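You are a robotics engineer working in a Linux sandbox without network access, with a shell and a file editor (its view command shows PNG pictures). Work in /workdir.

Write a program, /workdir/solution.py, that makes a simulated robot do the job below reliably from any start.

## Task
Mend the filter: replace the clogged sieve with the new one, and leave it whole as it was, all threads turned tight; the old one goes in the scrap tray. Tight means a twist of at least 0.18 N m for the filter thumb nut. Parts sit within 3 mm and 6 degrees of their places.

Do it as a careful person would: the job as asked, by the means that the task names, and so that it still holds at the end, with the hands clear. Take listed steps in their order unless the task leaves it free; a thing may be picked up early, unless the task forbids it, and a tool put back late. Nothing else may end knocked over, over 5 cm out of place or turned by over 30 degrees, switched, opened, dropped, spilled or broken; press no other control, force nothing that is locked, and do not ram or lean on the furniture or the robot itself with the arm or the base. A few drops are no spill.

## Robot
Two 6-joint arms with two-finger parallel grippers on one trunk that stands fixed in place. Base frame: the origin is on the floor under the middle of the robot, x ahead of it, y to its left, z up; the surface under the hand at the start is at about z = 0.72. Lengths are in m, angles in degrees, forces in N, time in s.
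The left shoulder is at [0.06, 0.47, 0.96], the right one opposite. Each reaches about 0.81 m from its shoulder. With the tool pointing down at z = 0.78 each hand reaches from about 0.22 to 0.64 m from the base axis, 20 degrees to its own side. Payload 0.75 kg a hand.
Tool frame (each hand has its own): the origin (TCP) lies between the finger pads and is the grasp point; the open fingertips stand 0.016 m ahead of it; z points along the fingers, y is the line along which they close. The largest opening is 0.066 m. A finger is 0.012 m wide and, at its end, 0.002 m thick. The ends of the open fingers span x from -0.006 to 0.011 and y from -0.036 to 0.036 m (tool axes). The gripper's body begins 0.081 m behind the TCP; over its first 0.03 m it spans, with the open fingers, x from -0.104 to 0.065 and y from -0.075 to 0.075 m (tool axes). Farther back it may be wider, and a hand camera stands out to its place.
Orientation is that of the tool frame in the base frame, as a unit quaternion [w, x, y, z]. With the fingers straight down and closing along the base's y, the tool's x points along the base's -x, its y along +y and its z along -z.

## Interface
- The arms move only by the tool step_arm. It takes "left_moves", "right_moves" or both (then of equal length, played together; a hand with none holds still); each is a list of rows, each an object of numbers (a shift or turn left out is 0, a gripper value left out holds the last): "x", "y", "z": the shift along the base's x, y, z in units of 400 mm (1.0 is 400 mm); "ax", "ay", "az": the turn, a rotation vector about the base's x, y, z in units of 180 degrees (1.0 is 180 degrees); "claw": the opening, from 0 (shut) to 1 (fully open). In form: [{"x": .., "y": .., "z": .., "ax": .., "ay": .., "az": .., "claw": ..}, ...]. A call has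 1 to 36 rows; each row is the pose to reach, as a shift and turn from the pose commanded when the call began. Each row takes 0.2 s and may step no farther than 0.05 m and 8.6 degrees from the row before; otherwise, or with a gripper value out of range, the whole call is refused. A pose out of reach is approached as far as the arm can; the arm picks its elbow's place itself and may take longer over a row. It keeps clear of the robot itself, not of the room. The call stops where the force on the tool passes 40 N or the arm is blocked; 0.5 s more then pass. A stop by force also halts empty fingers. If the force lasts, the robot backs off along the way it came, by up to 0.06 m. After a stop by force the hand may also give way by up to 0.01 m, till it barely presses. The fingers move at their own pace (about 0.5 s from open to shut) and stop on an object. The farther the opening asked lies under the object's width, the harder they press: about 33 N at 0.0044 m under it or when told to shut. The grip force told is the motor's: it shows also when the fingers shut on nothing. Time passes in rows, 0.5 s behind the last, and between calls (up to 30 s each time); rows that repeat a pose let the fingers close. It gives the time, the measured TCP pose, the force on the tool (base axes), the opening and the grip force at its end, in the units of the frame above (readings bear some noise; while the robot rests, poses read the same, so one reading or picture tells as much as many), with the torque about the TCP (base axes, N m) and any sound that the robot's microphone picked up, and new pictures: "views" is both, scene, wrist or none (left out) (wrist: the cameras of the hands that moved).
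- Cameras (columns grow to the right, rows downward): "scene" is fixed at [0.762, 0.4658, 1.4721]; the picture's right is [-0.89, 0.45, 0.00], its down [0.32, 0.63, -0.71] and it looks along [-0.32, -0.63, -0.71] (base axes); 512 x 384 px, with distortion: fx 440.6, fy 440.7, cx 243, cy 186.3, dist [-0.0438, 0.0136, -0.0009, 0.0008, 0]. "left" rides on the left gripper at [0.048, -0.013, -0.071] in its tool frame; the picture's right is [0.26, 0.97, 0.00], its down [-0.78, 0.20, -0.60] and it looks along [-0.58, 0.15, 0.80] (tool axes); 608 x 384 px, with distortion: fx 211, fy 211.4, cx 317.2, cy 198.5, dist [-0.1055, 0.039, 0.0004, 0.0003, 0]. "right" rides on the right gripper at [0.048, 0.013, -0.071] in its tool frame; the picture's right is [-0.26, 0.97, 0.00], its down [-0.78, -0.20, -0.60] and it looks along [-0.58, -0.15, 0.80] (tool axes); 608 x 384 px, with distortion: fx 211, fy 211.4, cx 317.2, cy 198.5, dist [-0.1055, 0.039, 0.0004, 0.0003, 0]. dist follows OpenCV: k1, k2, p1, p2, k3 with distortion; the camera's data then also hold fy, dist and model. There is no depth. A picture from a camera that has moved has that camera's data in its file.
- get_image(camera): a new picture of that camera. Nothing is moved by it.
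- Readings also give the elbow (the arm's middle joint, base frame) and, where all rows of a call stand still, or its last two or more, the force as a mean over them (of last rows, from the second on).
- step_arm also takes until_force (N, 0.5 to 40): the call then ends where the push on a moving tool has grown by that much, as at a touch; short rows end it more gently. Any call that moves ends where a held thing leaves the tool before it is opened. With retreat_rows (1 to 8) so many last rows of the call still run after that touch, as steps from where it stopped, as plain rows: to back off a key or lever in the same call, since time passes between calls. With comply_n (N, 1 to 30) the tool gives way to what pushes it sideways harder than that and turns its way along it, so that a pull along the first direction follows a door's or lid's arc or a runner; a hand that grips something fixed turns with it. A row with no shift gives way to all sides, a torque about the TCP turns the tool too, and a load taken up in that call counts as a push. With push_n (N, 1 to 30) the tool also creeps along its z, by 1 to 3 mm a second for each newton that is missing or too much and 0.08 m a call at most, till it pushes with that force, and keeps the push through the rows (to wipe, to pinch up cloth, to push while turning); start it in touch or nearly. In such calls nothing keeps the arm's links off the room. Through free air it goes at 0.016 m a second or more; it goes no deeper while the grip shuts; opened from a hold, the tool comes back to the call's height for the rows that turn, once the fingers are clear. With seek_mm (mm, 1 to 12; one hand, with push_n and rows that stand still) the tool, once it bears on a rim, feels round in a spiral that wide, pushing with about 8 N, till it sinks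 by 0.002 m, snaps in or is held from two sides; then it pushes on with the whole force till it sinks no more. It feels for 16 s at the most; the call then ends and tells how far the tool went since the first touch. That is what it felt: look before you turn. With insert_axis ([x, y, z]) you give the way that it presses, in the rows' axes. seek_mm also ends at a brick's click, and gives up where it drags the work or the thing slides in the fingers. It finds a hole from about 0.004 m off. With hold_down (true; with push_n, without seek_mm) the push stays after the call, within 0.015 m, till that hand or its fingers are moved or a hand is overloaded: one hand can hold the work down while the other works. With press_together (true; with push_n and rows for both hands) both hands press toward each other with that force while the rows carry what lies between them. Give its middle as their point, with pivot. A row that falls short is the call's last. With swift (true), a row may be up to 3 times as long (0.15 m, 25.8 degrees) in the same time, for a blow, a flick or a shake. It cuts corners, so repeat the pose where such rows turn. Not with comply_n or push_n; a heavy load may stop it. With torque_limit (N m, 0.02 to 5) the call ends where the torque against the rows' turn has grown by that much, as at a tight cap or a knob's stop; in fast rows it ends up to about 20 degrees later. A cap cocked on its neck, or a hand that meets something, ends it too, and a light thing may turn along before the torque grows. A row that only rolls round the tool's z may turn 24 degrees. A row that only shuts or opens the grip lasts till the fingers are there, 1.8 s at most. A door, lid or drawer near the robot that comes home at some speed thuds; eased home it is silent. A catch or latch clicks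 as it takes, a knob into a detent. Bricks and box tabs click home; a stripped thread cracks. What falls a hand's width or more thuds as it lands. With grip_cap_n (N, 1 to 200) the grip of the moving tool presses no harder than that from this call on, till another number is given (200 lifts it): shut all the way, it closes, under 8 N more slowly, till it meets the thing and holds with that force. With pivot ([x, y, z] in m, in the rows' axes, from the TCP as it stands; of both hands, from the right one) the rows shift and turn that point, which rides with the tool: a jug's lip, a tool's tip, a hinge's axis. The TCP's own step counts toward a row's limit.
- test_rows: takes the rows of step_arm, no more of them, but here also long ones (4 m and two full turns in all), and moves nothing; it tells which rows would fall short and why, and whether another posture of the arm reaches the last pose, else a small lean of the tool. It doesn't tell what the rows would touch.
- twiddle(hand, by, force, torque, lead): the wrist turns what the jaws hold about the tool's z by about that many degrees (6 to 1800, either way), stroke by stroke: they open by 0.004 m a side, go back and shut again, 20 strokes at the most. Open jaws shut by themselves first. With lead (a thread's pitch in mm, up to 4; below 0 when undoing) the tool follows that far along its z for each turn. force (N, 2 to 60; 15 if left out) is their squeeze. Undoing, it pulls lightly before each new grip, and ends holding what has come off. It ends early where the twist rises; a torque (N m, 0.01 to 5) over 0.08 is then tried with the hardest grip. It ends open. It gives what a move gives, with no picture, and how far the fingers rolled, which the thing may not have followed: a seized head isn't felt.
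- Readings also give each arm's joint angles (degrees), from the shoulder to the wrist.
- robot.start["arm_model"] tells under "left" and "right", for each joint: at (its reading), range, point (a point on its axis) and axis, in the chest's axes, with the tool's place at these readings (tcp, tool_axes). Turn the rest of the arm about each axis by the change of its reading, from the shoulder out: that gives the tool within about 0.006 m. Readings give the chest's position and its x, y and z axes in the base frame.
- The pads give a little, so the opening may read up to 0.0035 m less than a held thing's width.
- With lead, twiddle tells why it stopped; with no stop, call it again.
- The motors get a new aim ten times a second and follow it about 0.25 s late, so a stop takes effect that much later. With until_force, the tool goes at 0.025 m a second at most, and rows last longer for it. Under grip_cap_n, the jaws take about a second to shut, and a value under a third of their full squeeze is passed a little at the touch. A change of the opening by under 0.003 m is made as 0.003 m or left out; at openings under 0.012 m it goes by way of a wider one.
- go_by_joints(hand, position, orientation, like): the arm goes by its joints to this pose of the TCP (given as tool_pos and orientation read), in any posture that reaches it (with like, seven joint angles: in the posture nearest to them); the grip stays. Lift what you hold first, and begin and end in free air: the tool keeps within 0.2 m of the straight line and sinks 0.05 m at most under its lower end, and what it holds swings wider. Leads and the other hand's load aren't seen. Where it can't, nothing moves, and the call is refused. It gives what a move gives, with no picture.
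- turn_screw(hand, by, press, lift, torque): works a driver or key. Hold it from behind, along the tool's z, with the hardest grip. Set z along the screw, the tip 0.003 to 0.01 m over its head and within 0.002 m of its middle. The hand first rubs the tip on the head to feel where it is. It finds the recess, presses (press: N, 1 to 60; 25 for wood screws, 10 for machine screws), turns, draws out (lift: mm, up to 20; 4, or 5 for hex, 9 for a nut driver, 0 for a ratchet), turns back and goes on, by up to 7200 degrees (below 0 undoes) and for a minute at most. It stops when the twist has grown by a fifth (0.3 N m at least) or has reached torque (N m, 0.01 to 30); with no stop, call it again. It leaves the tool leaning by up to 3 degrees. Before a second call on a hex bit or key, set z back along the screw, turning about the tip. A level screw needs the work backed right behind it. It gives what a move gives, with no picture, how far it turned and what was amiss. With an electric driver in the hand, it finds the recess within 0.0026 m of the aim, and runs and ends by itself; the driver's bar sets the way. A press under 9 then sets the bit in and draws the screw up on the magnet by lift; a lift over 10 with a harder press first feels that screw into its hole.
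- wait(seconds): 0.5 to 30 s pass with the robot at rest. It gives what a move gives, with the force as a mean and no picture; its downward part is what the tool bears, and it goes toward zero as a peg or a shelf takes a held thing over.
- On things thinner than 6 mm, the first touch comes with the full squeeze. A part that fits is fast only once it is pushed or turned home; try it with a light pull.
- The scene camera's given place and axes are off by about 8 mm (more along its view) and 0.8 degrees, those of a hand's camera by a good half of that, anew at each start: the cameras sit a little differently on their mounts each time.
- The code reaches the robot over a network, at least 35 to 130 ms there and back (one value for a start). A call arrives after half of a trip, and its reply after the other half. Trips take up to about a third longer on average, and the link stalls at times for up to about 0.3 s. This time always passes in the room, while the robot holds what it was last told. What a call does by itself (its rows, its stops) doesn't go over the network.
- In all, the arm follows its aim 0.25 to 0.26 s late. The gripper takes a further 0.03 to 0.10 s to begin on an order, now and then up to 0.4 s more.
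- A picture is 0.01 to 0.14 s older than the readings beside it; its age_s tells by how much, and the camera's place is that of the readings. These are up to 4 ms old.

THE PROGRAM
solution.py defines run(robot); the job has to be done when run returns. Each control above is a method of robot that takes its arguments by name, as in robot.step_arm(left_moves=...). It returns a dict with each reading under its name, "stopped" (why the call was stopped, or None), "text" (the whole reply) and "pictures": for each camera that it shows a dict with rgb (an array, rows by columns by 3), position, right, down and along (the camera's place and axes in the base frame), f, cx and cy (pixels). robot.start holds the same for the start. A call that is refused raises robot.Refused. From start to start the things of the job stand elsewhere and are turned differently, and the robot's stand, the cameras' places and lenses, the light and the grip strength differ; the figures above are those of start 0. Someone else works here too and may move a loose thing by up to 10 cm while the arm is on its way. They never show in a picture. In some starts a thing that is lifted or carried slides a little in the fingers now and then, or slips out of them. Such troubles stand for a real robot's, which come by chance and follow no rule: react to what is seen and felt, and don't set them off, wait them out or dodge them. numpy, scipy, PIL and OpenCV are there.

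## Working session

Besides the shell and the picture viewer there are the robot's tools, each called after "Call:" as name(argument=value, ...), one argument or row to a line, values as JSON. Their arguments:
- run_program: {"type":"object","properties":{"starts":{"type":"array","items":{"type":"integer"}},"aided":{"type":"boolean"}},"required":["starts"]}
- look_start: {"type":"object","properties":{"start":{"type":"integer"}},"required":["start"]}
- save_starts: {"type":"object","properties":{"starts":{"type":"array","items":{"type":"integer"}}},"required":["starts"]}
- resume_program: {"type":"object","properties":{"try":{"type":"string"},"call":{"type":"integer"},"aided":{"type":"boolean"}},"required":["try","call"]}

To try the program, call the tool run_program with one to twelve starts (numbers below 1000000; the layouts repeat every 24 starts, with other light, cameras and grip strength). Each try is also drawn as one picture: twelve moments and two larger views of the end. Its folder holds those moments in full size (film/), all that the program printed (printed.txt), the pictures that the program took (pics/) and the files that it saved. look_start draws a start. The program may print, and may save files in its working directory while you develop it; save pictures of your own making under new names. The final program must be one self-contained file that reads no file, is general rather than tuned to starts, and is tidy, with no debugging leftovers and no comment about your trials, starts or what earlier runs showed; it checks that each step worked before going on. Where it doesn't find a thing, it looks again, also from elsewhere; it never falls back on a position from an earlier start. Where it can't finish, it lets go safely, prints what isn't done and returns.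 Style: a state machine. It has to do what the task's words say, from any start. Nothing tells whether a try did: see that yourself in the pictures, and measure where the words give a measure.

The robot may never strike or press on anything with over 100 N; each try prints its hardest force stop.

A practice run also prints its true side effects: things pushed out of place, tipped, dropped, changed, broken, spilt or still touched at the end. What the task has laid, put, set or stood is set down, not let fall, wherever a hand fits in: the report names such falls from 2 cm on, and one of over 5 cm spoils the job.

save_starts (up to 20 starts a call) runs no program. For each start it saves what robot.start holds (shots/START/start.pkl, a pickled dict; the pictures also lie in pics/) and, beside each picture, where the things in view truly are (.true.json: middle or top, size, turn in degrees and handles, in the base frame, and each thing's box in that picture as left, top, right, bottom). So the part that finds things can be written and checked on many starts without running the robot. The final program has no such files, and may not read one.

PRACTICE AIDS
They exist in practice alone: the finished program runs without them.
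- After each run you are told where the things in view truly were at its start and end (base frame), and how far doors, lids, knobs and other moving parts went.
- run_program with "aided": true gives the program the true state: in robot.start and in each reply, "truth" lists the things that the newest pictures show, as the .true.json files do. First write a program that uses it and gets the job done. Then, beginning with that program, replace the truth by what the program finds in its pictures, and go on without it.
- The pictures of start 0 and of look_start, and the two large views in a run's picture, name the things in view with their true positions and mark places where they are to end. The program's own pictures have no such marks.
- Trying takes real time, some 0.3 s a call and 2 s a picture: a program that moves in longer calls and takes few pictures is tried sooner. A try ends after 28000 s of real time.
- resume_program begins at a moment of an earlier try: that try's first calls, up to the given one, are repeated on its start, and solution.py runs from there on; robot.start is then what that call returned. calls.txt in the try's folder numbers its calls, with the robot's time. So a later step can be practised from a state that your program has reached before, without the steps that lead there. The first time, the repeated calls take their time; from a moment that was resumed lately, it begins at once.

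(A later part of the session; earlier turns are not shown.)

```bash
cd /workdir; sed -n 1,340p src/60_job.py
```

```text
# --------------------------------------------------------------------------------------
# The job: a state machine. Each state is a method that returns the next one.
# --------------------------------------------------------------------------------------

HOVER = 0.04
TALLEST = BOARD_TOP + DOME.bulk[1].top      # the top of the tallest thing that may be moved
NUT_TIPS = 0.0065                           # the fingertips' height on a nut that is turned
NUT_OPENING = 0.040
STROKE_START, STROKE_END = 146, 150         # the wrist's roll, on either side of its middle
LIGHT_GRIP, HARD_GRIP = 8, 60
TIGHT_TORQUE, LEAST_TORQUE = 0.30, 0.24     # aimed at; accepted where the fingers can't do more
MOST_SETBACKS = 8


class Setback(Exception):
    """A step did not come out as it should."""


def expect(condition, trouble):
    if not condition:
        raise Setback(trouble)


class Job:
    def __init__(self, robot):
        self.robot, self.scene = robot, Scene()
        self.arms = [Arm(robot, side) for side in ("left", "right")]
        self.arm = self.part = self.hold = None
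        self.measured, self.setbacks = [], 0
        self.scene_offset = np.eye(4)

    def run(self, state):
        while state is not None:
            self.checkpoint(state)  # DEV
            try:
                state = state()
            except (Setback, Interrupted, self.robot.Refused) as trouble:
                print("Setback:", trouble)
                self.setbacks += 1
                state = self.recover if self.setbacks < MOST_SETBACKS else None

    # ---- moving

    def use(self, arm):
        """Make room for this arm."""
        for other in self.arms:
            if other is not arm:
                self.park(other)
        self.arm = arm
        return arm

    def park(self, arm):
        goal = hand_pose((0.3, 0.96 * arm.shoulder[1], 1.05), 0)
        if apart(arm.tool, goal) > 0.05:
            self.arm = arm
            self.travel(goal)

    def headroom(self, tool):
        """How far the fingertips and what they hold are over all loose things, wherever put."""
        lowest = [apply(tool, (0, 0, TIP))[2], apply(tool, CAMERA_CORNER)[2]]
        if self.hold is not None:
            lowest.append((tool @ inverse(self.hold))[2, 3])
        return min(lowest) - TALLEST

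    def above(self, tool):
        """The pose over this one from which to go down to it."""
        return self.arm.near(shift(z=max(HOVER, 0.014 - self.headroom(tool))) @ tool)

    def travel(self, goal):
        """Take the hand to a pose by the lowest way that clears everything."""
        arm, start = self.arm, self.arm.tool
        held = self.part if self.hold is not None else None
        obstacles = self.scene.obstacles(held)

        def clearance(tool):
            gaps = [hand_gap(apply(inverse(tool), obstacles), max(arm.claw, arm.opening)),
                    self.headroom(tool)]
            if held:
                points = apply(self.hold @ inverse(tool), obstacles)
                gaps += [block.gap(points).min() for block in held.kind.bulk]
            return min(gaps)

        for height in np.arange(min(start[2, 3], goal[2, 3]), 1.08, 0.008):
            up, over = (arm.near(shift(z=max(height - end[2, 3], 0)) @ end) for end in (start, goal))
            path = [arm.joints(up)] + arm.line(arm.joints(up), arm.joints(over), 0.015)
            if all(clearance(arm.tool_at(q)) > 0.013 for q in path):
                break
        if up[2, 3] - start[2, 3] > 0.003:
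            arm.move(up)
        arm.move(over)
        if over[2, 3] - goal[2, 3] > 0.003:
            arm.move(arm.near(goal), pace=0.015)

    def hover(self, tool, height):
        """Steady the hand a little over a pose."""
        goal = self.arm.near(shift(z=height) @ tool)
        self.arm.move(goal, pace=0.012)
        self.arm.settle(goal, 0.0015, 0.003, 2)

    def lower(self, place, sway=0.0):
        """Put the held part on what lies under `place`; returns how far over it it rests."""
        self.arm.sink(shift(z=-0.008) @ place @ self.hold, sway, 0.002)
        over = self.held_pose()[2, 3] - place[2, 3]
        self.say("rests %.1f" % (over * 1e3))  # DEV
        return over

    def lift(self, place, height):
        """Take up the part that the fingers have shut on at `place`; False if it is fast."""
        arm, part, tool = self.arm, self.part, self.arm.tool
        for pull in (0.008,) if part.state == THREADED else (0.008, 0.014, 0.02):
            arm.move(shift(z=pull) @ tool, pace=0.004, free=False)
            self.say("pull %.1f" % ((arm.tool[2, 3] - tool[2, 3]) * 1e3))  # DEV
            if arm.tool[2, 3] - tool[2, 3] > 0.0035:
                break
        else:
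            return False
        hold = inverse(place) @ tool
        self.hold = hold @ shift(y=apply(inverse(hold), (0, 0, part.kind.tips))[1])
        part.state, part.pose, part.slack = HELD, None, (0.0, 0.0)
        arm.move(arm.near(shift(z=height) @ tool), pace=0.008)
        return True

    def release(self):
        self.arm.grip(self.part.kind.opening)
        self.hold = None
        self.arm.move(self.arm.near(shift(z=HOVER) @ self.arm.tool), pace=0.01)

    # ---- seeing

    def look(self):
        return self.arm.hide_fingers(self.arm.look())

    def scene_shot(self):
        shot = Shot(self.robot.get_image(camera="scene")["pictures"]["scene"])
        shot.camera = self.scene_offset @ shot.camera
        return shot

    def held_pose(self):
        return self.arm.tool @ inverse(self.hold)

    def track(self, shot):
        """Correct the housing's pose, above all at the seat of the part at hand."""
        scene, part = self.scene, self.part
        point = (part.x, 0, part.kind.gates[0])
        held = [] if self.hold is None else [(part.kind.model, self.held_pose())]
        for far, hunts, needed in ((1, 1, 0.45), (4, 3, 0.45), (20, 6, 0.5), (0.6, 0, 0.3)):
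            doubt = spread([0.002 * far, 0.002 * far, 0.0007], [0.3, 0.3, 1 + 0.5 * far],
                           shift(*point))
            fit = locate(shot, scene.housing_model(), scene.housing, doubt, held, hunts, 0.55)
            self.say("track", fit, scene.housing)  # DEV
            if fit.quality > needed and fit.count > (20 if held else 50):
                scene.housing = levelled(fit.pose, point, BOARD_TOP)
                return True
        return False

    def examine(self, shot, part, heights):
        """Note how a fitted part sits in its play; returns how high over its seat it shows."""
        scene, kind = self.scene, part.kind
        others = [(PLATE + CUP[:2], scene.housing)] if kind is not DOME else []
        fit = locate(shot, kind.model + kind.holes, scene.seat(part),
                     spread([0.0012, 0.0012, heights], [0.5, 0.5, 0.6], shift(z=kind.bulk[-1].top)),
                     others + scene.occluders(part), enough=0.6)
        self.say("examine " + part.name, fit, scene.seat(part))  # DEV
        if fit.quality < 0.5 or fit.count < 20:
            return None
        x, y, z = apply(inverse(scene.housing) @ fit.pose, (0, 0, kind.bulk[-1].top))
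        part.slack = x - part.x, y
        return z - kind.bulk[-1].top - part.seat[2]

    def recognise(self, shot, part, guess):
        """The pose of a loose part if it stands upright near `guess`."""
        kind, scene = part.kind, self.scene
        point = (0, 0, kind.tips)
        fit = locate(shot, kind.model + kind.holes, guess,
                     spread([0.004, 0.004, 0.001], [0.5, 0.5, 3], shift(*point)),
                     scene.occluders(part) + [(PLATE + STUDS + CUP, scene.housing)])
        self.say("recognise " + part.name, fit, guess)  # DEV
        if fit.quality > 0.55 and fit.count >= 30:
            return levelled(fit.pose, point, guess[2, 3])

    def candidates(self, shots, part):
        scene = self.scene
        found = spot(shots, part.kind, scene.board[:3, 3], 0.38, lambda xy: scene.vacant(xy, part))
        return [guess if part is scene.tray else scene.grounded(guess)
                for score, guess in found if score > 0.55]

    def find(self, shot, part):
        """Look for a loose part where it was, then all over the picture."""
        place = None if part.pose is None else self.recognise(shot, part, part.pose)
        if place is None:
            for guess in self.candidates([shot], part):
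                place = self.recognise(shot, part, guess)
                if place is not None:
                    break
        if place is not None:
            part.pose = place
        return place is not None

    def disturbed(self, shot):
        """Whether a loose thing near the hand has been moved; its new place is noted."""
        scene, changed = self.scene, False
        held = [] if self.hold is None else [(self.part.kind.model, self.held_pose())]
        for part in scene.parts:
            before, kind = part.pose, part.kind
            if (part.state != LOOSE or before is None or apart(before, self.arm.tool) > 0.15
                    or part is scene.old):
                continue
            shown = visible_edges(shot, kind.model, before, scene.occluders(part) + held)[0]
            whole = visible_edges(shot, kind.model, before, masked=False)[0]
            if len(shown) > 0.4 * len(whole) and self.find(shot, part):
                turn = wrap(heading((inverse(before) @ part.pose)[:3, 0]), 180)
                if apart(part.pose, before) > 0.008 or (not kind.round and abs(turn) > 8):
                    changed = True
                    print("MOVED", part.name)  # DEV
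                else:
                    part.pose = before
        return changed

    def check_hold(self, shot):
        """See how the part lies in the fingers."""
        kind, pinch = self.part.kind, self.hold @ shift(z=PINCH)
        if abs(self.arm.opening - kind.width) > 0.004:
            raise Setback(f"the {self.part.name} has left the fingers")
        for doubt, hunts, needed in ((spread([0.0015, 0.0004, 0.001], [0.4, 1, 0.4], pinch), 1, 0.6),
                                     (spread([0.005, 0.0006, 0.005], [1, 8, 1], pinch), 3, 0.75)):
            fit = locate(shot, kind.model + kind.holes, self.held_pose(), doubt, (), hunts)
            self.say("hold", fit, self.held_pose())  # DEV
            if fit.quality > needed:
                self.hold = inverse(fit.pose) @ self.arm.tool
                return

    # ---- states: getting to know the scene

    def find_filter(self):
        scene = self.scene
        shot = Shot(self.robot.start["pictures"]["scene"])
        score, place = spot_filter(shot, (0.48, 0.03), 0.42)[0]
        if score < 0.6:
            raise Setback("the filter doesn't show")
        scene.housing, scene.board = place, spot_board([shot], place)[1]
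        return self.survey

    def survey(self):
        """Calibrate both arms on the filter, then map the board."""
        scene, rough = self.scene, self.scene.housing
        first, second = sorted(self.arms, key=lambda arm: arm.distance(rough))
        shots = self.measure(first, 0.1)
        self.scene_offset = shift(*(scene.housing - rough)[:3, 3])
        shots += self.measure(second, 0.0005)
        shots.append(self.scene_shot())
        scene.board = spot_board(shots, scene.housing)[1]
        for part in (scene.tray, scene.new):
            part.pose = next(iter(self.candidates(shots, part)), None)
        scene.nuts.sort(key=lambda nut: min(arm.distance(scene.seat(nut)) for arm in self.arms))
        for nut in scene.nuts:
            nut.flats = heading(scene.housing[:3, 0]) + FACET / 2
        for part in (scene.bar, scene.ring, scene.dome):
            part.berth = Planner(scene, self.arms, part).berth(first)
        return self.choose

    def measure(self, arm, leeway):
        """Calibrate an arm by looking at the filter from several sides; returns the pictures."""
        scene, model = self.scene, self.scene.housing_model()
        sightings, mounts, shots = [], [], []
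        self.use(arm)
        for distance, roll, lean in ((0.15, 0, 0), (0.12, 70, 0), (0.12, 150, 0), (0.1, 0, 15),
                                     (0.12, -70, 0), (0.11, -150, 0), (0.1, 0, -8)):
            self.travel(arm.viewpoint(apply(scene.housing, (0, 0, 0.06)), distance, roll, lean))
            shot = arm.look()
            if len(mounts) < 4:
                shot.camera = inverse(arm.tool) @ shot.camera
                size = 1 if mounts else 2.5
                fit = locate(shot, finger_edges(arm.opening), np.eye(4), spread(
                    0.0024 * size, 0.25 * size, shift(*shot.camera[:3, 3])), hunts=3)
                self.say("fingers", fit, np.eye(4))  # DEV
                if fit.quality > 0.6:
                    mounts.append((inverse(shot.camera) @ fit.pose, fit.information))
                    scene.housing = arm.calibrate(sightings, mounts, scene.housing, leeway)
                shot.camera = arm.camera_at(arm.q)
            shots.append((arm.hide_fingers(shot), arm.q))
            fit = self.sight_filter(shot, model, len(sightings) > 1)
            self.say("sight", fit, scene.housing)  # DEV
            if fit.quality > 0.62:
                sightings.append((arm.q, inverse(shot.camera) @ fit.pose, fit.information))
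                scene.housing = arm.calibrate(sightings, mounts, scene.housing, leeway)
        if len(sightings) < 4 or not mounts:
            raise Setback(f"the {arm.side} hand's camera doesn't show the filter well enough")
        for shot, q in shots:
            shot.camera = arm.camera_at(q)
        return [shot for shot, _ in shots]

    def sight_filter(self, shot, model, trusted):
        housing, fits = self.scene.housing, []
        if trusted:
            frame = shift(*apply(inverse(housing), self.arm.tool[:3, 3]))
            fits.append(locate(shot, model, housing, spread(0.003, 1.2, frame), hunts=2))
        if not fits or fits[0].quality < 0.65:
            guess = spot_filter(shot, housing[:3, 3], 0.16)[0][1]
            if guess[:3, 0] @ housing[:3, 0] < 0:
                guess = guess @ pose(rot_z(180))
            doubt = spread([0.004, 0.004, 0.007], [3.5, 3.5, 3], shift(z=0.093))
            fits.append(locate(shot, model, guess, doubt, hunts=5))
        return max(fits, key=lambda fit: fit.quality)

    def search(self):
        """Look for a loose part: from the scene camera, then from over the board."""
        scene, part = self.scene, self.part
        places = self.candidates([self.scene_shot()], part)
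        places += [scene.board @ shift(x, y) for x in (0, -0.19, 0.19) for y in (-0.08, 0.08)]
        for place in places:
            arm = self.use(min(self.arms, key=lambda arm: arm.distance(place)))
            arm.claw = FULL_OPENING
            self.travel(arm.viewpoint(place[:3, 3], 0.16))
            if self.find(self.look(), part):
                return self.choose
        raise Setback(f"the {part.name} isn't to be found")

    # ---- states: deciding

    def choose(self):
        """The next step, by what is where."""
        scene = self.scene
        for self.part in (scene.tray, scene.new):
            if not self.part.fitted and self.part.pose is None:
                return self.search
        if scene.old.fitted:
            stack = scene.nuts + [scene.bar, scene.dome, scene.ring, scene.old]
            self.part = next(part for part in stack if part.fitted)
            return self.unscrew if self.part.kind is NUT else self.take
        if not scene.in_tray(scene.old.pose):
            self.part = scene.old
            return self.search if scene.old.pose is None else self.take
        for self.part in [scene.new, scene.ring, scene.dome, scene.bar] + scene.nuts:
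            if not self.part.fitted:
                return self.search if self.part.pose is None else self.take
            if self.part.kind is NUT and self.part.state == FITTED:
                return self.screw_on
        self.part = min(scene.nuts[::-1], key=lambda nut: nut.state)
```

```bash
cd /workdir; sed -n 340,700p src/60_job.py; cat dev/devjob.py; cat dev/rg.sh dev/ed.py
```

```text
        self.part = min(scene.nuts[::-1], key=lambda nut: nut.state)
        return self.finish if self.part.state == TIGHT else self.tighten

    def recover(self):
        """Get the hand clear, and note what it has lost."""
        arm, part = self.arm, self.part
        print("RECOVER", part and part.name, arm.opening, arm.tool[:3, 3])  # DEV
        arm.anchored = False
        if self.hold is not None and abs(arm.opening - part.kind.width) > 0.004:
            self.hold, part.state = None, LOOSE
            self.scene_shot(); print("LOST", self.robot.tr(part.name))  # DEV
        if self.hold is None:
            arm.claw = max(arm.opening, part.kind.opening if part else 0)
        arm.anchor()
        arm.grip(arm.claw)
        arm.move(arm.near(shift(z=0.03) @ arm.tool), pace=0.008)
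        return self.choose if self.hold is None else self.onward

    def finish(self):
        for arm in self.arms:
            self.park(arm)

    # ---- states: moving parts

    def take(self):
        scene, part, kind = self.scene, self.part, self.part.kind
        planner, stance = Planner(scene, self.arms, part), Stance()
        if part is scene.old:
            stance, self.onward = planner.pick(planner.in_tray), self.scrap
        elif not scene.old.fitted and not part.fitted:
            stance, self.onward = planner.pick(planner.at_seat), self.fit
        if stance.arm is None:
            stance, self.onward = planner.pick(planner.on_board), self.set_down
        if stance.arm is None:
            raise Setback(f"no hand can take the {part.name}")
        arm, planned = self.use(stance.arm), scene.where(part)
        arm.claw = kind.opening
        tool = stance.place @ stance.hold
        self.travel(self.above(tool))
        for height in (kind.bulk[-1].top - kind.tips + 0.006, 0.0, None):
            shot = self.look()
            if part.fitted:
                expect(self.track(shot), "the housing doesn't show")
                self.examine(shot, part, 0.0005)
            elif not self.find(shot, part):
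                part.pose = None
                return self.choose
            now = scene.where(part)
            place = (shift(*(now - planned)[:3, 3]) if kind.round
                     else now @ inverse(planned)) @ stance.place
            if apart(place @ stance.hold, tool) > (0.012 if height is not None else 0.003):
                return self.choose
            tool = place @ stance.hold
            if height:
                self.hover(tool, height)
            elif height is not None:
                arm.move(shift(z=0.002) @ tool, pace=0.008)
                arm.settle(tool, 0.001, 0.0008, 1.0, point=np.array([0, 0, PINCH]))
        expect(abs(arm.clamp(kind.force) - kind.width) < 0.004, f"the fingers missed the {part.name}")
        on_corners = kind is NUT and arm.opening > FLATS + 0.0007
        if on_corners or abs(arm.tool[2, 3] - tool[2, 3]) > 0.0035:
            print("STRAYED", on_corners)  # DEV
            part.flats += on_corners * FACET / 3
            self.release()
            return self.choose
        if not self.lift(place, BOARD_TOP + kind.gates[0] + 0.008 - place[2, 3] if part.fitted else 0.02):
            raise Setback(f"the {part.name} doesn't come up")
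        self.check_hold(self.look())
        return self.onward

    def set_down(self):
        return self.put(Planner(self.scene, self.arms, self.part).on_board(self.arm, self.hold))

    def scrap(self):
        return self.put(Planner(self.scene, self.arms, self.part).in_tray(self.arm, self.hold))

    def put(self, stance):
        arm, part = self.arm, self.part
        if stance.arm is None:
            raise Setback(f"there is no place for the {part.name}")
        self.travel(self.above(stance.place @ self.hold))
        for height in (0.035, 0.008):
            shot = self.look()
            self.check_hold(shot)
            if self.disturbed(shot):
                return self.onward
            self.hover(stance.place @ self.hold, height)
        if self.lower(stance.place) > 0.004:
            raise Setback(f"something is in the way of the {part.name}")
        part.state, part.berth, part.flats = LOOSE, None, heading(arm.tool[:3, 1])
        part.pose = levelled(self.held_pose(), (0, 0, 0), stance.place[2, 3])
        self.release()
        if not self.scene.in_tray(part.pose) and not self.find(self.look(), part):
            part.pose = None
        return self.choose

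    def fit(self):
        scene, arm, part, kind = self.scene, self.arm, self.part, self.part.kind
        stance = Planner(scene, self.arms, part).at_seat(arm, self.hold)
        if stance.arm is None:
            self.onward = self.set_down
            return self.onward
        turn = pose((inverse(scene.housing) @ stance.place)[:3, :3])

        def place(height):
            aim = (scene.new.slack if part is scene.ring and height > CUP_TOP + 0.01 else
                   np.multiply(scene.dome.slack, 0.5) if part is scene.bar else (0, 0))
            return scene.housing @ shift(part.x + aim[0], aim[1], height) @ turn

        self.travel(place(kind.gates[0] + 0.02) @ self.hold)
        for gate in kind.gates:
            for offset in np.r_[[(0, 0)] * 3, circle(0.001, count=5), circle(0.002, count=6)]:
                arm.move(arm.near(place(gate + 0.005) @ self.hold), pace=0.006)
                shot = self.look()
                self.check_hold(shot)
                expect(self.track(shot), "the housing doesn't show")
                if self.enter(shift(*offset) @ place(gate), min(0.006, gate - kind.seat - part.rise)):
                    break
            else:
                raise Setback(f"the {part.name} doesn't go in")
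        if self.lower(place(kind.seat + part.rise), 0.3) > 0.0035:
            raise Setback(f"the {part.name} doesn't go home")
        part.state, part.flats = FITTED, heading(arm.tool[:3, 1])
        self.release()
        shot = self.look()
        self.track(shot)
        over = self.examine(shot, part, 0.001)
        print("SITS", part.name, over and round(over * 1e3, 1))  # DEV
        return self.choose

    def enter(self, gate, depth):
        """Feel the held part's foot in past a rim; returns whether it went in."""
        arm, foot = self.arm, inverse(self.hold)[:3, 3]
        arm.settle(shift(z=0.002) @ gate @ self.hold, 0.0006, 0.0012, 1.0, point=foot)
        self.say("over gate", Fit(self.held_pose(), 0, 0, 0), gate)  # DEV
        arm.sink(shift(z=-depth) @ gate @ self.hold, 0.45)
        self.say("in gate", Fit(self.held_pose(), 0, 0, 0), gate)  # DEV
        return self.held_pose()[2, 3] < gate[2, 3] - 0.45 * depth

    # ---- the nuts

    def nut_pose(self, roll):
        """The pose in which the fingers hold the nut with the wrist at this roll."""
        arm = self.arm
        point = apply(self.scene.seat(self.part), (0, 0, NUT_TIPS + TIP - PINCH))
        tool = arm.near(hand_pose(point, heading(point - arm.shoulder)) @ shift(z=-PINCH), PINCH)
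        return arm.tool_at(np.r_[arm.joints(tool)[:5], roll])

    def on_flats(self, way):
        """The roll from which a long stroke that way begins with the fingers on flats."""
        roll = -way * STROKE_START
        return roll + wrap(heading(self.nut_pose(roll)[:3, 1]) - self.part.flats, FACET)

    def excess(self):
        """How much wider the fingers stand than they would on the nut's flats."""
        slope = abs(self.arm.tool[2, 1])
        return self.arm.opening - FLATS * np.sqrt(1 - slope ** 2) - 0.0075 * slope

    def sight_nut(self):
        """See where the nut is, and with it the housing, and whether it is as high as reckoned."""
        scene, nut, shot, top = self.scene, self.part, self.look(), (0, 0, NUT.bulk[0].top)
        self.track(shot)
        nut.slack = 0.0, 0.0
        fit = locate(shot, NUT.model + NUT.holes, scene.seat(nut),
                     spread([0.004, 0.004, 0.003], [0.5, 0.5, 0.6], shift(*top)), hunts=3)
        self.say("nut %.1f" % (nut.rise * 1e3), fit, scene.seat(nut))  # DEV
        expect(fit.quality > 0.55 and fit.count > 30, "the nut doesn't show on its stud")
        x, y, z = apply(fit.pose, top) - apply(scene.seat(nut), top)
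        scene.housing = shift(x, y) @ scene.housing
        nut.rise += z - np.clip(z, -0.0008, 0.002)

    def go_to_nut(self, way):
        seat = self.scene.seat(self.part)
        arm = self.use(min(self.arms, key=lambda arm: arm.distance(seat)))
        arm.claw = NUT_OPENING
        self.travel(self.above(self.nut_pose(self.on_flats(way))))
        self.sight_nut()
        self.hover(self.nut_pose(self.on_flats(way)), 0.016)
        arm.move(shift(z=0.004) @ self.nut_pose(self.on_flats(way)), pace=0.008)

    def wind_back(self, way):
        """Open the fingers and roll back to a stroke's start, high enough to clear the bar."""
        arm, roll = self.arm, self.on_flats(way)
        if arm.claw < NUT_OPENING:
            arm.grip(NUT_OPENING)
        bar_top = BOARD_TOP + NUT.seat
        for _ in range(3):
            clear = apply(arm.tool, (0, 0, TIP))[2] - 0.025 * np.sin(np.radians(tilt(arm.tool)))
            if clear > bar_top + 0.005:
                break
            arm.move(shift(z=bar_top + 0.008 - clear) @ arm.tool)
        arm.roll(roll)

    def grasp_nut(self, way, force):
        """Take the nut by two flats: held by its corners it would snap round and jolt the filter.
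        For a hard twist it has to lie on the middle of the pads, which is beside the TCP."""
        arm, nut = self.arm, self.part
        probe, last, tries = 1, FACET, 6
        for attempt in range(1, tries + 1):
            self.wind_back(way)
            self.sight_nut()
            goal = self.nut_pose(arm.q[5]) @ shift(x=-0.0015 * (force == HARD_GRIP))
            error = arm.settle(goal, 0.0007, 0.0018, 1.5, point=np.array([0, 0, PINCH]))
            if error > 2.5 and attempt < tries:
                continue
            expect(abs(arm.clamp(LIGHT_GRIP) - NUT.width) < 0.004, "the fingers missed the nut")
            x, _, z = (inverse(goal) @ arm.tool)[:3, 3]
            askew = np.interp(self.excess(), (0.0002, 0.001, 0.0016, 0.002), (0, 6, 12, 19))
            self.say("grasped %.1f askew %.0f" % (error, askew), Fit(arm.tool, 0, 0, 0), goal)  # DEV
            if abs(z) > 0.004 or (force == HARD_GRIP and x > 0.0015):
                continue
            if askew < 5 or attempt > 4:
                break
            probe, last = probe if askew < last else -probe, askew
            nut.flats += probe * askew
        if force != LIGHT_GRIP:
            arm.clamp(force)

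    def turn_nut(self, roll, step=53, press=0.0):
        """Roll the wrist to this reading in steps, keeping the hand level with the nut or
        pressing on it. Returns False if the nut stalls, which pries the fingers apart."""
        arm, tool, aim = self.arm, self.arm.tool, -2 * press
        count, excesses = int(np.ceil(abs(roll - arm.q[5]) / step)), [self.excess()]
        for angle in np.linspace(arm.q[5], roll, count + 1)[1:]:
            before = arm.q[5]
            arm.roll(angle, shift(z=aim) @ tool)
            self.note_turn(before)
            too_high = arm.tool[2, 3] - self.nut_pose(angle)[2, 3] + press
            aim = np.clip(aim - 0.6 * too_high, -0.01, 0.006)
            self.say("step %.0f high %.1f aim %.1f exc %.1f rise %.2f" % (angle, too_high * 1e3, aim * 1e3, self.excess() * 1e3, self.part.rise * 1e3))  # DEV
            excesses.append(self.excess())
            if excesses[-1] - min(excesses[-3:]) > 0.0009:
                return False
        self.say("rolled", Fit(arm.tool, 0, 0, 0), self.nut_pose(roll))  # DEV
        return True

    def note_turn(self, before):
        arm, nut = self.arm, self.part
        nut.rise = min(nut.rise - PITCH * (arm.q[5] - before) / 360, THREAD + PITCH)
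        nut.flats = heading(arm.tool[:3, 1])

    def leave_nut(self):
        self.arm.grip(NUT_OPENING)
        self.arm.move(self.arm.near(shift(z=0.03) @ self.arm.tool), pace=0.01)

    # ---- states: turning the nuts

    def unscrew(self):
        nut = self.part
        self.go_to_nut(-1)
        for _ in range(16):
            if nut.state == TIGHT:
                self.grasp_nut(-1, HARD_GRIP)
                if self.turn_nut(self.arm.q[5] - 2 * FACET, 10):
                    nut.state = THREADED
                continue
            self.grasp_nut(-1, LIGHT_GRIP)
            self.turn_nut(-STROKE_END)
            if nut.rise > THREAD + 0.0003:
                nut.rise = THREAD
                self.arm.clamp(NUT.force)
                place = self.scene.seat(nut)
                if self.lift(place, BOARD_TOP + STUD_TOP + 0.008 - place[2, 3]):
                    self.check_hold(self.look())
                    self.onward = self.set_down
                    return self.onward
        raise Setback("the nut doesn't come off")

    def screw_on(self):
        """Run a nut down. The bar rocks on the dome, so the first nut stops just over its seat;
        the second goes on till it stalls."""
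        nut, near_seat = self.part, 0.0022
        second = all(other.state >= THREADED for other in self.scene.nuts if other is not nut)
        lowest = -0.0015 if second else 0.0004
        self.go_to_nut(1)
        for _ in range(16):
            self.grasp_nut(1, LIGHT_GRIP)
            roll = min(STROKE_END, self.arm.q[5] + max(nut.rise - lowest, 0) / PITCH * 360)
            if second and nut.rise < near_seat + PITCH:
                stalled = not self.turn_nut(roll, 12)
            else:
                self.turn_nut(roll, press=0.003 if nut.rise > THREAD - 0.0007 else 0.0)
                stalled = False
            if nut.rise < (near_seat if stalled else lowest + 0.0002):
                nut.state = THREADED
                self.leave_nut()
                return self.choose
        raise Setback("the nut doesn't run down")

    def tighten(self):
        """Turn a nut by small steps till the torque, less the wrist's own friction, is enough."""
        nut = self.part
        self.go_to_nut(1)
        arm = self.arm
        self.wind_back(1)
        arm.roll(arm.q[5] + 5)
        idle = np.mean([arm.roll_on(4) for _ in range(6)])
        self.say("idle %.2f" % idle)  # DEV
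        for _ in range(4):
            self.grasp_nut(1, HARD_GRIP)
            arm.roll(arm.q[5])
            torques, least, pried = [0.0], self.excess(), 0.0
            while arm.q[5] < STROKE_END and pried < 0.0012 and self.excess() > -0.0018:
                before, step = arm.q[5], 3 if torques[-1] > 0.06 or len(torques) < 3 else 9
                torques.append(arm.roll_on(step) - idle)
                self.note_turn(before)
                least = min(least, self.excess())
                pried = self.excess() - least
                self.say("torque %.2f roll %.0f rise %.2f" % (torques[-1], arm.q[5], nut.rise * 1e3))  # DEV
                wanted = LEAST_TORQUE if pried > 0.0007 else TIGHT_TORQUE
                if np.mean(torques[-2:]) > wanted or torques[-1] > wanted + 0.07:
                    nut.state = TIGHT
                    self.leave_nut()
                    return self.choose
        raise Setback("the nut doesn't come tight")


def run(robot):
    job = Job(robot)
    job.run(job.find_filter)
import core,pickle,io,time,copy
from core import *
from harness import *
KINDS={n:k for n,k in vars(core).items() if isinstance(k,Kind)}
class P(pickle.Pickler):
    def persistent_id(s,o):
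        if isinstance(o,Logged): return 'robot'
        if isinstance(o,Kind): return [n for n,k in KINDS.items() if k is o][0]
        if isinstance(o,dict) and 'pictures' in o: return ('reply',{k:v for k,v in o.items() if k not in('pictures','truth','arm_model')})
class DevJob(Job):
    stop_at=None
    def checkpoint(s,state):
        r=s.robot;name=state.__name__
        print('== %d t%.0f %s %s [%.0fs]'%(r.n,r.lastreply.get('time_s',0),name,(s.part.name+' %+.2f'%s.part.x) if s.part else '',time.process_time()),flush=True)
        if name!='choose':
            os.makedirs('cp',exist_ok=True)
            with open('cp/%04d_%s.pkl'%(r.n,name),'wb') as f: P(f).dump(({k:(v.__name__ if callable(v) and k!='robot' else v) for k,v in s.__dict__.items()},name))
    def say(s,text,fit=None,ref=None):
        a=s.arm;o=a.reply;t=''
        if fit is not None:
            d=untwist(inverse(ref)@fit.pose);t='q%.2f n%d [%.1f %.1f %.1f | %.1f %.1f %.1f]'%(fit.quality,fit.count,*(d[:3]*1e3),*d[3:])
        tr=''
        if s.part is not None and s.scene.housing is not None:
            c=s.robot.tr(s.part.name)
            if c: tr=str(min(c,key=lambda e:np.hypot(*(np.array(e[0][:2])-a.tool[:2,3])))).replace(' ','')
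        print('  ',s.robot.n,a.side[0],text,t,'o%.1f'%(a.opening*1e3),'F',str(o[a.side+'_contact_force']).replace(' ',''),'Mz',o[a.side+'_moment'][2],tr)
        if fit is not None and fit.count: s.robot.note('fit',dict(text=text,n=s.robot.n,pose=fit.pose,ref=ref,part=s.part.name if s.part else None,camera=a.camera_at(a.q),tool=a.tool,q=a.q,side=a.side,housing=s.scene.housing,opening=a.opening,quality=fit.quality,model=s.scene.housing_model() if text in('track','sight') else None))
def load_cp(path,robot):
    class U(pickle.Unpickler):
        def persistent_load(s,p): return robot if p=='robot' else p[1] if isinstance(p,tuple) else KINDS[p]
    return U(open(path,'rb')).load()
def start(robot,cp=None,cls=DevJob,state=None):
    robot=Logged(robot,int(os.path.basename(cp)[:4]) if cp else 0)
    import sys
    real=sys.stdout;sys.stdout=open('log.txt','w')
    try:
        if cp:
            d,name=load_cp('/workdir/runs/'+cp,robot);job=cls.__new__(cls)
            if not isinstance(d,dict): d=d.__dict__
            job.__dict__.update(d)
            if 'onward' in d: job.onward=getattr(job,d['onward'] if isinstance(d['onward'],str) else d['onward'].__name__)
        else: job,name=cls(robot),'find_filter'
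        job.run(getattr(job,state or name))
    finally:
        robot.save();sys.stdout.close();sys.stdout=real
        L=open('log.txt').read().splitlines()
        for l in [l for l in L if not l.startswith(('==','  '))][-8:]+[l for l in L if l.startswith('==')][-1:]: print(l[:160])
#!/bin/bash
# rg.sh run from to [grep -v pattern] [width]
awk -v a=$2 -v b=$3 '{ if ($1=="==") n=$2; else if ($1 ~ /^[0-9]+$/) n=$1; if (n>=a && n<=b) print }' /workdir/runs/$1/log.txt | grep -v "${4:-track\|sink\|choose}" | sed 's/q0.00 n0//; s/[][,()]/ /g; s/thumb //; s/-0\.0 /0 /g; s/ 0\.0 / 0 /g' | tr -s ' ' | cut -c1-${5:-130}
def edit(p,pairs=(),cuts=()):
    p='/workdir/src/'+p;s=open(p).read()
    for a,b in pairs:
        assert a in s,a
        s=s.replace(a,b)
    for a,b,new in cuts:
        i=s.index(a);j=s.index(b,i);s=s[:i]+new+s[j:]
    open(p,'w').write(s)
```

```bash
cd /workdir; ls -la runs/045_start0 runs/045_start21 | head -40; grep -n "^==" runs/045_start0/log.txt | head -80 | cut -c1-80 | grep -v choose
```

```text
runs/045_start0:
total 3452
drwxr-xr-x  5 agent agent    4096 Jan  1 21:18 .
drwxr-xr-x 69 agent agent    4096 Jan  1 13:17 ..
-rw-r--r--  1 agent agent  585875 Jan  1  1970 calls.txt
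drwxr-xr-x  2 agent agent   86016 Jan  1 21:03 cp
drwxr-xr-x  2 agent agent    4096 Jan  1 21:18 film
-rw-r--r--  1 agent agent 1184178 Jan  1  1970 film.png
-rw-r--r--  1 agent agent 1205983 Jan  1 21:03 log.txt
drwxr-xr-x  2 agent agent  434176 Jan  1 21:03 pics
-rw-r--r--  1 agent agent       0 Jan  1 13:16 printed.txt
-rw-r--r--  1 agent agent      95 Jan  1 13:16 solution.py

runs/045_start21:
total 23448
drwxr-xr-x  5 agent agent     4096 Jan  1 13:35 .
drwxr-xr-x 69 agent agent     4096 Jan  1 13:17 ..
-rw-r--r--  1 agent agent     9937 Jan  1  1970 calls.txt
drwxr-xr-x  2 agent agent     4096 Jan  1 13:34 cp
drwxr-xr-x  2 agent agent     4096 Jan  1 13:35 film
-rw-r--r--  1 agent agent  1259901 Jan  1  1970 film.png
-rw-r--r--  1 agent agent 22663655 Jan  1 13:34 log.pkl
-rw-r--r--  1 agent agent    35526 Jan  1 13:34 log.txt
drwxr-xr-x  2 agent agent     4096 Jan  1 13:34 pics
-rw-r--r--  1 agent agent      453 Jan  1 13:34 printed.txt
-rw-r--r--  1 agent agent       95 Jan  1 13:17 solution.py
1:== 0 t0 find_filter  [0s]
2:== 0 t0 survey  [2s]
26:== 33 t0 unscrew thumb nut -0.06 [8s]
114:== 149 t0 set_down thumb nut -0.06 [11s]
118:== 153 t0 set_down thumb nut -0.06 [11s]
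128:== 165 t0 unscrew thumb nut +0.06 [12s]
217:== 296 t0 set_down thumb nut +0.06 [13s]
230:== 312 t0 take clamp bar +0.00 [14s]
239:== 328 t0 set_down clamp bar +0.00 [14s]
250:== 343 t0 take filter dome +0.00 [15s]
263:== 356 t0 set_down filter dome +0.00 [17s]
276:== 375 t0 take baffle ring +0.00 [18s]
285:== 394 t0 set_down baffle ring +0.00 [19s]
296:== 409 t0 take clogged sieve +0.00 [19s]
305:== 426 t0 scrap clogged sieve +0.00 [19s]
325:== 440 t560 take new sieve +0.00 [20s]
331:== 458 t0 fit new sieve +0.00 [20s]
359:== 494 t0 take baffle ring +0.00 [21s]
365:== 516 t0 fit baffle ring +0.00 [21s]
397:== 552 t0 take filter dome +0.00 [21s]
403:== 563 t0 search filter dome +0.00 [22s]
406:== 568 t0 take filter dome +0.00 [22s]
412:== 578 t0 search filter dome +0.00 [23s]
415:== 583 t0 take filter dome +0.00 [23s]
422:== 599 t0 search filter dome +0.00 [24s]
425:== 604 t0 take filter dome +0.00 [24s]
434:== 617 t0 search filter dome +0.00 [25s]
437:== 622 t0 take filter dome +0.00 [25s]
444:== 634 t0 search filter dome +0.00 [26s]
447:== 639 t0 take filter dome +0.00 [26s]
452:== 646 t0 search filter dome +0.00 [26s]
455:== 651 t0 take filter dome +0.00 [26s]
462:== 665 t0 search filter dome +0.00 [27s]
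465:== 670 t0 take filter dome +0.00 [27s]
470:== 677 t0 search filter dome +0.00 [28s]
473:== 682 t0 take filter dome +0.00 [28s]
481:== 690 t0 search filter dome +0.00 [29s]
484:== 695 t0 take filter dome +0.00 [29s]
491:== 709 t0 search filter dome +0.00 [29s]
494:== 714 t0 take filter dome +0.00 [30s]
502:== 723 t0 search filter dome +0.00 [30s]
505:== 728 t0 take filter dome +0.00 [30s]
511:== 741 t0 search filter dome +0.00 [31s]
514:== 746 t0 take filter dome +0.00 [31s]
520:== 758 t0 search filter dome +0.00 [32s]
```

```bash
cd /workdir; cat dev/harness.py; grep -v "^  \|^==" runs/045_start21/log.txt | head -30
```

```text
import pickle,time,io,os,numpy as np
np.set_printoptions(precision=4,suppress=True,linewidth=170)
class Logged:
    def __init__(s,robot,n=0):
        s._r=robot;s.Refused=robot.Refused;s.start=robot.start;s.log=[('start',{},robot.start)];s.n=n;s.lastreply=robot.start;s.things={}
    def __getattr__(s,n):
        def f(**kw):
            s.n+=1
            try: o=getattr(s._r,n)(**kw)
            except s.Refused as e:
                s.log.append((n,kw,('refused',str(e))));print('REFUSED',s.n,n,e);raise
            k=dict(o);k['n']=s.n
            if 'pictures' in k: k['pictures']={c:{a:(b if a!='rgb' else ('jpg',__import__('cv2').imencode('.png',np.asarray(b,np.uint8))[1])) for a,b in p.items()} for c,p in k['pictures'].items()}
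            s.log.append((n,kw,k));s.lastreply=o
            if o.get('stopped'): print('STOPPED',s.n,o['stopped'])
            return o
        return f
    def note(s,k,v): s.log.append(('note',k,v))
    def save(s): pickle.dump(s.log,open('log.pkl','wb'))
    def tr(s,n):
        return [(t['centre'],t['yaw'],t['tilt']) for t in s.lastreply.get('truth',[]) if n in t['name'] and 'centre' in t]
Setback: something is in the way of the filter dome
RECOVER filter dome 0.0202 [0.4529 0.2758 0.8134]
Setback: something is in the way of the filter dome
RECOVER filter dome 0.0202 [0.4514 0.2761 0.8131]
Setback: something is in the way of the filter dome
RECOVER filter dome 0.0202 [0.4522 0.276  0.8133]
Setback: something is in the way of the filter dome
RECOVER filter dome 0.0202 [0.4525 0.2754 0.8133]
Setback: something is in the way of the filter dome
RECOVER filter dome 0.0202 [0.453  0.2755 0.8133]
Setback: something is in the way of the filter dome
RECOVER filter dome 0.0202 [0.4523 0.2759 0.8133]
Setback: something is in the way of the filter dome
RECOVER filter dome 0.0202 [0.4531 0.2759 0.8133]
Setback: something is in the way of the filter dome
```

```bash
cd /workdir; dev/rg.sh 045_start0 356 376 "sink\|choose"; echo; dev/rg.sh 045_start0 552 640 "sink\|choose"; rm -f runs/045_start0/cp/[1-9]*; ls runs/045_start0/pics | head -5; ls runs/045_start0/pics | wc -l
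```

```text
 356 r hold q0.45 n55 0.4 0.2 0.8 | 0 0 0 o20.4 F -0.5 1.2 -6.6 Mz -0.1 0.482 -0.116 0.827 -122.0 1 
 356 r hold q0.48 n55 0.1 0.2 1.7 | 0 -0.4 0 o20.4 F -0.5 1.2 -6.6 Mz -0.1 0.482 -0.116 0.827 -122.0 1 
== 356 t0 set_down filter dome +0.00 17s 
 360 r hold q0.41 n55 -0.5 0 1.5 | 0 0.3 0 o20.4 F 1.6 2.3 4.1 Mz -0.08 0.487 0.027 0.856 -111.0 2 
 360 r hold q0.56 n54 2.8 0.5 3.6 | 0.3 -3.8 0 o20.4 F 1.6 2.3 4.1 Mz -0.08 0.487 0.027 0.856 -111.0 2 
 365 r hold q0.44 n55 -0.5 -0.1 1.6 | -0.1 0.2 0 o20.4 F 15.6 18.8 -2.7 Mz -0.14 0.489 0.026 0.802 -111.0 1 
 365 r hold q0.47 n55 -0.3 -0.4 2.1 | -0.4 -0.2 0 o20.4 F 15.6 18.8 -2.7 Mz -0.14 0.489 0.026 0.802 -111.0 1 
 372 r rests 1.0 o20.4 F -4.3 -5.9 4.4 Mz -0.11 0.49 0.026 0.766 -111.0 1 
 375 r recognise filter dome q0.76 n103 -0.1 -0.6 1.9 | -0.3 0 -0.3 o40.5 F -0.5 0.2 -5.0 Mz -0.08 0.49 0.027 0.766 -111.0 0 
== 375 t0 take baffle ring +0.00 18s 

 552 r track q0.76 n233 0.8 -0.8 1.2 | 0 0 -0.1 o65.0 F 0.9 1.9 -4.6 Mz -0.07 0.484 -0.114 0.775 -122.0 0 
 552 r examine baffle ring q0.90 n42 0.4 -0.4 0.7 | 0 0 0 o65.0 F 0.9 1.9 -4.6 Mz -0.07 0.484 -0.114 0.775 -122.0 0 
SITS baffle ring 0.7
== 552 t0 take filter dome +0.00 21s 
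 556 r recognise filter dome q0.64 n103 0.9 0 2.0 | -0.2 -0.1 0.5 o41.2 F 2.8 3.9 2.9 Mz 0.11 0.49 0.027 0.766 -111.0 0 
 558 r recognise filter dome q0.58 n98 -0.9 -0.4 1.9 | -0.3 0.1 -0.4 o41.2 F -13.8 -15.8 1.4 Mz -0.12 0.49 0.027 0.766 -111.0 0 
 563 r recognise filter dome q0.30 n85 0.6 0.6 1.4 | 0 -0.1 0.2 o41.2 F 2.2 2.5 -0.9 Mz 0 0.49 0.027 0.766 -111.0 0 
 563 r recognise filter dome q0.33 n83 0.9 1.9 1.7 | 0.1 0 -0.2 o41.2 F 2.2 2.5 -0.9 Mz 0 0.49 0.027 0.766 -111.0 0 
== 563 t0 search filter dome +0.00 22s 
 568 l recognise filter dome q0.86 n103 -6.2 5.6 -0.6 | -0.1 0 0.1 o65.9 F -13.0 12.5 -1.9 Mz 0.06 0.49 0.026 0.766 -111.0 0 
== 568 t0 take filter dome +0.00 22s 
 571 r recognise filter dome q0.71 n104 1.3 -1.5 1.6 | -0.2 -0.2 0.1 o41.2 F -12.9 -17.4 0.8 Mz -0.15 0.49 0.026 0.766 -111.0 0 
 574 r recognise filter dome q0.58 n96 -0.4 0.5 1.7 | -0.1 -0.3 -0.2 o41.2 F -3.9 -5.6 1.8 Mz 0.09 0.49 0.026 0.766 -111.0 0 
 578 r recognise filter dome q0.33 n82 -0.4 0.4 1.6 | 0.1 0 -0.3 o41.3 F 10.6 12.3 0.8 Mz -0.02 0.49 0.026 0.766 -111.0 0 
 578 r recognise filter dome q0.34 n82 1.0 2.0 1.6 | 0.1 0 -0.5 o41.3 F 10.6 12.3 0.8 Mz -0.02 0.49 0.026 0.766 -111.0 0 
== 578 t0 search filter dome +0.00 23s 
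 583 l recognise filter dome q0.82 n103 -3.0 2.4 -0.5 | -0.1 0 0.3 o65.9 F -14.2 13.5 -1.2 Mz 0.09 0.49 0.026 0.766 -111.0 0 
== 583 t0 take filter dome +0.00 23s 
 586 r recognise filter dome q0.72 n103 1.3 -1.8 1.7 | -0.1 -0.2 0.2 o41.2 F -13.3 -16.0 0.1 Mz -0.12 0.49 0.026 0.766 -111.0 0 
 588 r recognise filter dome q0.55 n96 -0.4 0.6 1.5 | 0 -0.1 -0.4 o41.2 F -13.0 -15.3 2.0 Mz 0.04 0.49 0.026 0.766 -111.0 0 
 599 r recognise filter dome q0.30 n84 1.2 -0.5 1.7 | 0.1 0 -0.5 o41.2 F 7.2 8.1 -0.5 Mz -0.1 0.491 0.025 0.766 -113.0 0 
 599 r recognise filter dome q0.27 n84 1.4 1.5 0.5 | 0.1 -0.1 -0.4 o41.2 F 7.2 8.1 -0.5 Mz -0.1 0.491 0.025 0.766 -113.0 0 
 599 r recognise filter dome q0.12 n95 5.9 -11.4 -0.2 | 0 0 -0.1 o41.2 F 7.2 8.1 -0.5 Mz -0.1 0.491 0.025 0.766 -113.0 0 
== 599 t0 search filter dome +0.00 24s 
 604 l recognise filter dome q0.84 n103 -4.9 4.5 -0.3 | -0.1 0 -0.2 o65.9 F -0.7 0.9 1.3 Mz 0.09 0.491 0.025 0.766 -113.0 0 
== 604 t0 take filter dome +0.00 24s 
 607 r recognise filter dome q0.73 n104 1.0 -1.7 1.8 | -0.3 -0.3 0.7 o41.2 F -13.9 -15.3 -0.3 Mz -0.08 0.491 0.025 0.766 -113.0 0 
 612 r recognise filter dome q0.54 n94 -0.1 0.8 1.7 | 0 -0.1 0.1 o41.2 F 2.4 3.8 -0.3 Mz -0.03 0.491 0.025 0.766 -113.0 0 
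 612 r recognise filter dome q0.57 n94 -0.7 0.4 1.9 | 0 -0.3 0 o41.2 F 2.4 3.8 -0.3 Mz -0.03 0.491 0.025 0.766 -113.0 0 
 617 r recognise filter dome q0.33 n82 0 -0.2 1.7 | 0.1 0 -0.4 o41.2 F 6.0 8.1 0.6 Mz -0.06 0.492 0.025 0.766 -111.0 0 
 617 r recognise filter dome q0.28 n82 0.8 1.0 -0.1 | 0 -0.2 0 o41.2 F 6.0 8.1 0.6 Mz -0.06 0.492 0.025 0.766 -111.0 0 
 617 r recognise filter dome q0.15 n89 11.1 -5.1 0.3 | 0.1 0.1 -0.1 o41.2 F 6.0 8.1 0.6 Mz -0.06 0.492 0.025 0.766 -111.0 0 
 617 r recognise filter dome q0.12 n94 -11.7 8.8 0 | 0 0 0.2 o41.2 F 6.0 8.1 0.6 Mz -0.06 0.492 0.025 0.766 -111.0 0 
== 617 t0 search filter dome +0.00 25s 
 622 l recognise filter dome q0.87 n103 -4.5 4.1 -0.5 | 0 0 -0.5 o65.9 F -14.5 13.3 -2.3 Mz 0.08 0.492 0.025 0.766 -111.0 0 
== 622 t0 take filter dome +0.00 25s 
 625 r recognise filter dome q0.73 n103 0.9 -1.7 1.8 | -0.2 -0.2 0.1 o41.2 F -13.7 -16.0 0 Mz -0.09 0.492 0.025 0.766 -111.0 0 
 629 r recognise filter dome q0.60 n96 -0.2 0.4 1.8 | -0.2 -0.2 -0.1 o41.2 F -3.7 -4.3 2.3 Mz 0.09 0.492 0.025 0.766 -111.0 0 
 634 r recognise filter dome q0.35 n82 -0.2 0.1 1.6 | 0.1 -0.1 -0.3 o41.2 F 12.2 14.1 1.9 Mz 0.04 0.492 0.025 0.766 -111.0 0 
 634 r recognise filter dome q0.34 n82 -0.8 0 1.6 | 0.1 0 -0.5 o41.2 F 12.2 14.1 1.9 Mz 0.04 0.492 0.025 0.766 -111.0 0 
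 634 r recognise filter dome q0.09 n91 6.1 -9.6 -0.1 | -0.1 0 0.2 o41.2 F 12.2 14.1 1.9 Mz 0.04 0.492 0.025 0.766 -111.0 0 
== 634 t0 search filter dome +0.00 26s 
 639 l recognise filter dome q0.85 n103 -4.5 4.2 -0.4 | 0 -0.1 -0.1 o65.9 F -15.1 13.8 -1.6 Mz 0.09 0.492 0.024 0.766 -111.0 0 
== 639 t0 take filter dome +0.00 26s 
000_left.json
000_left.png
000_right.json
000_right.png
000_scene.json
11466
```

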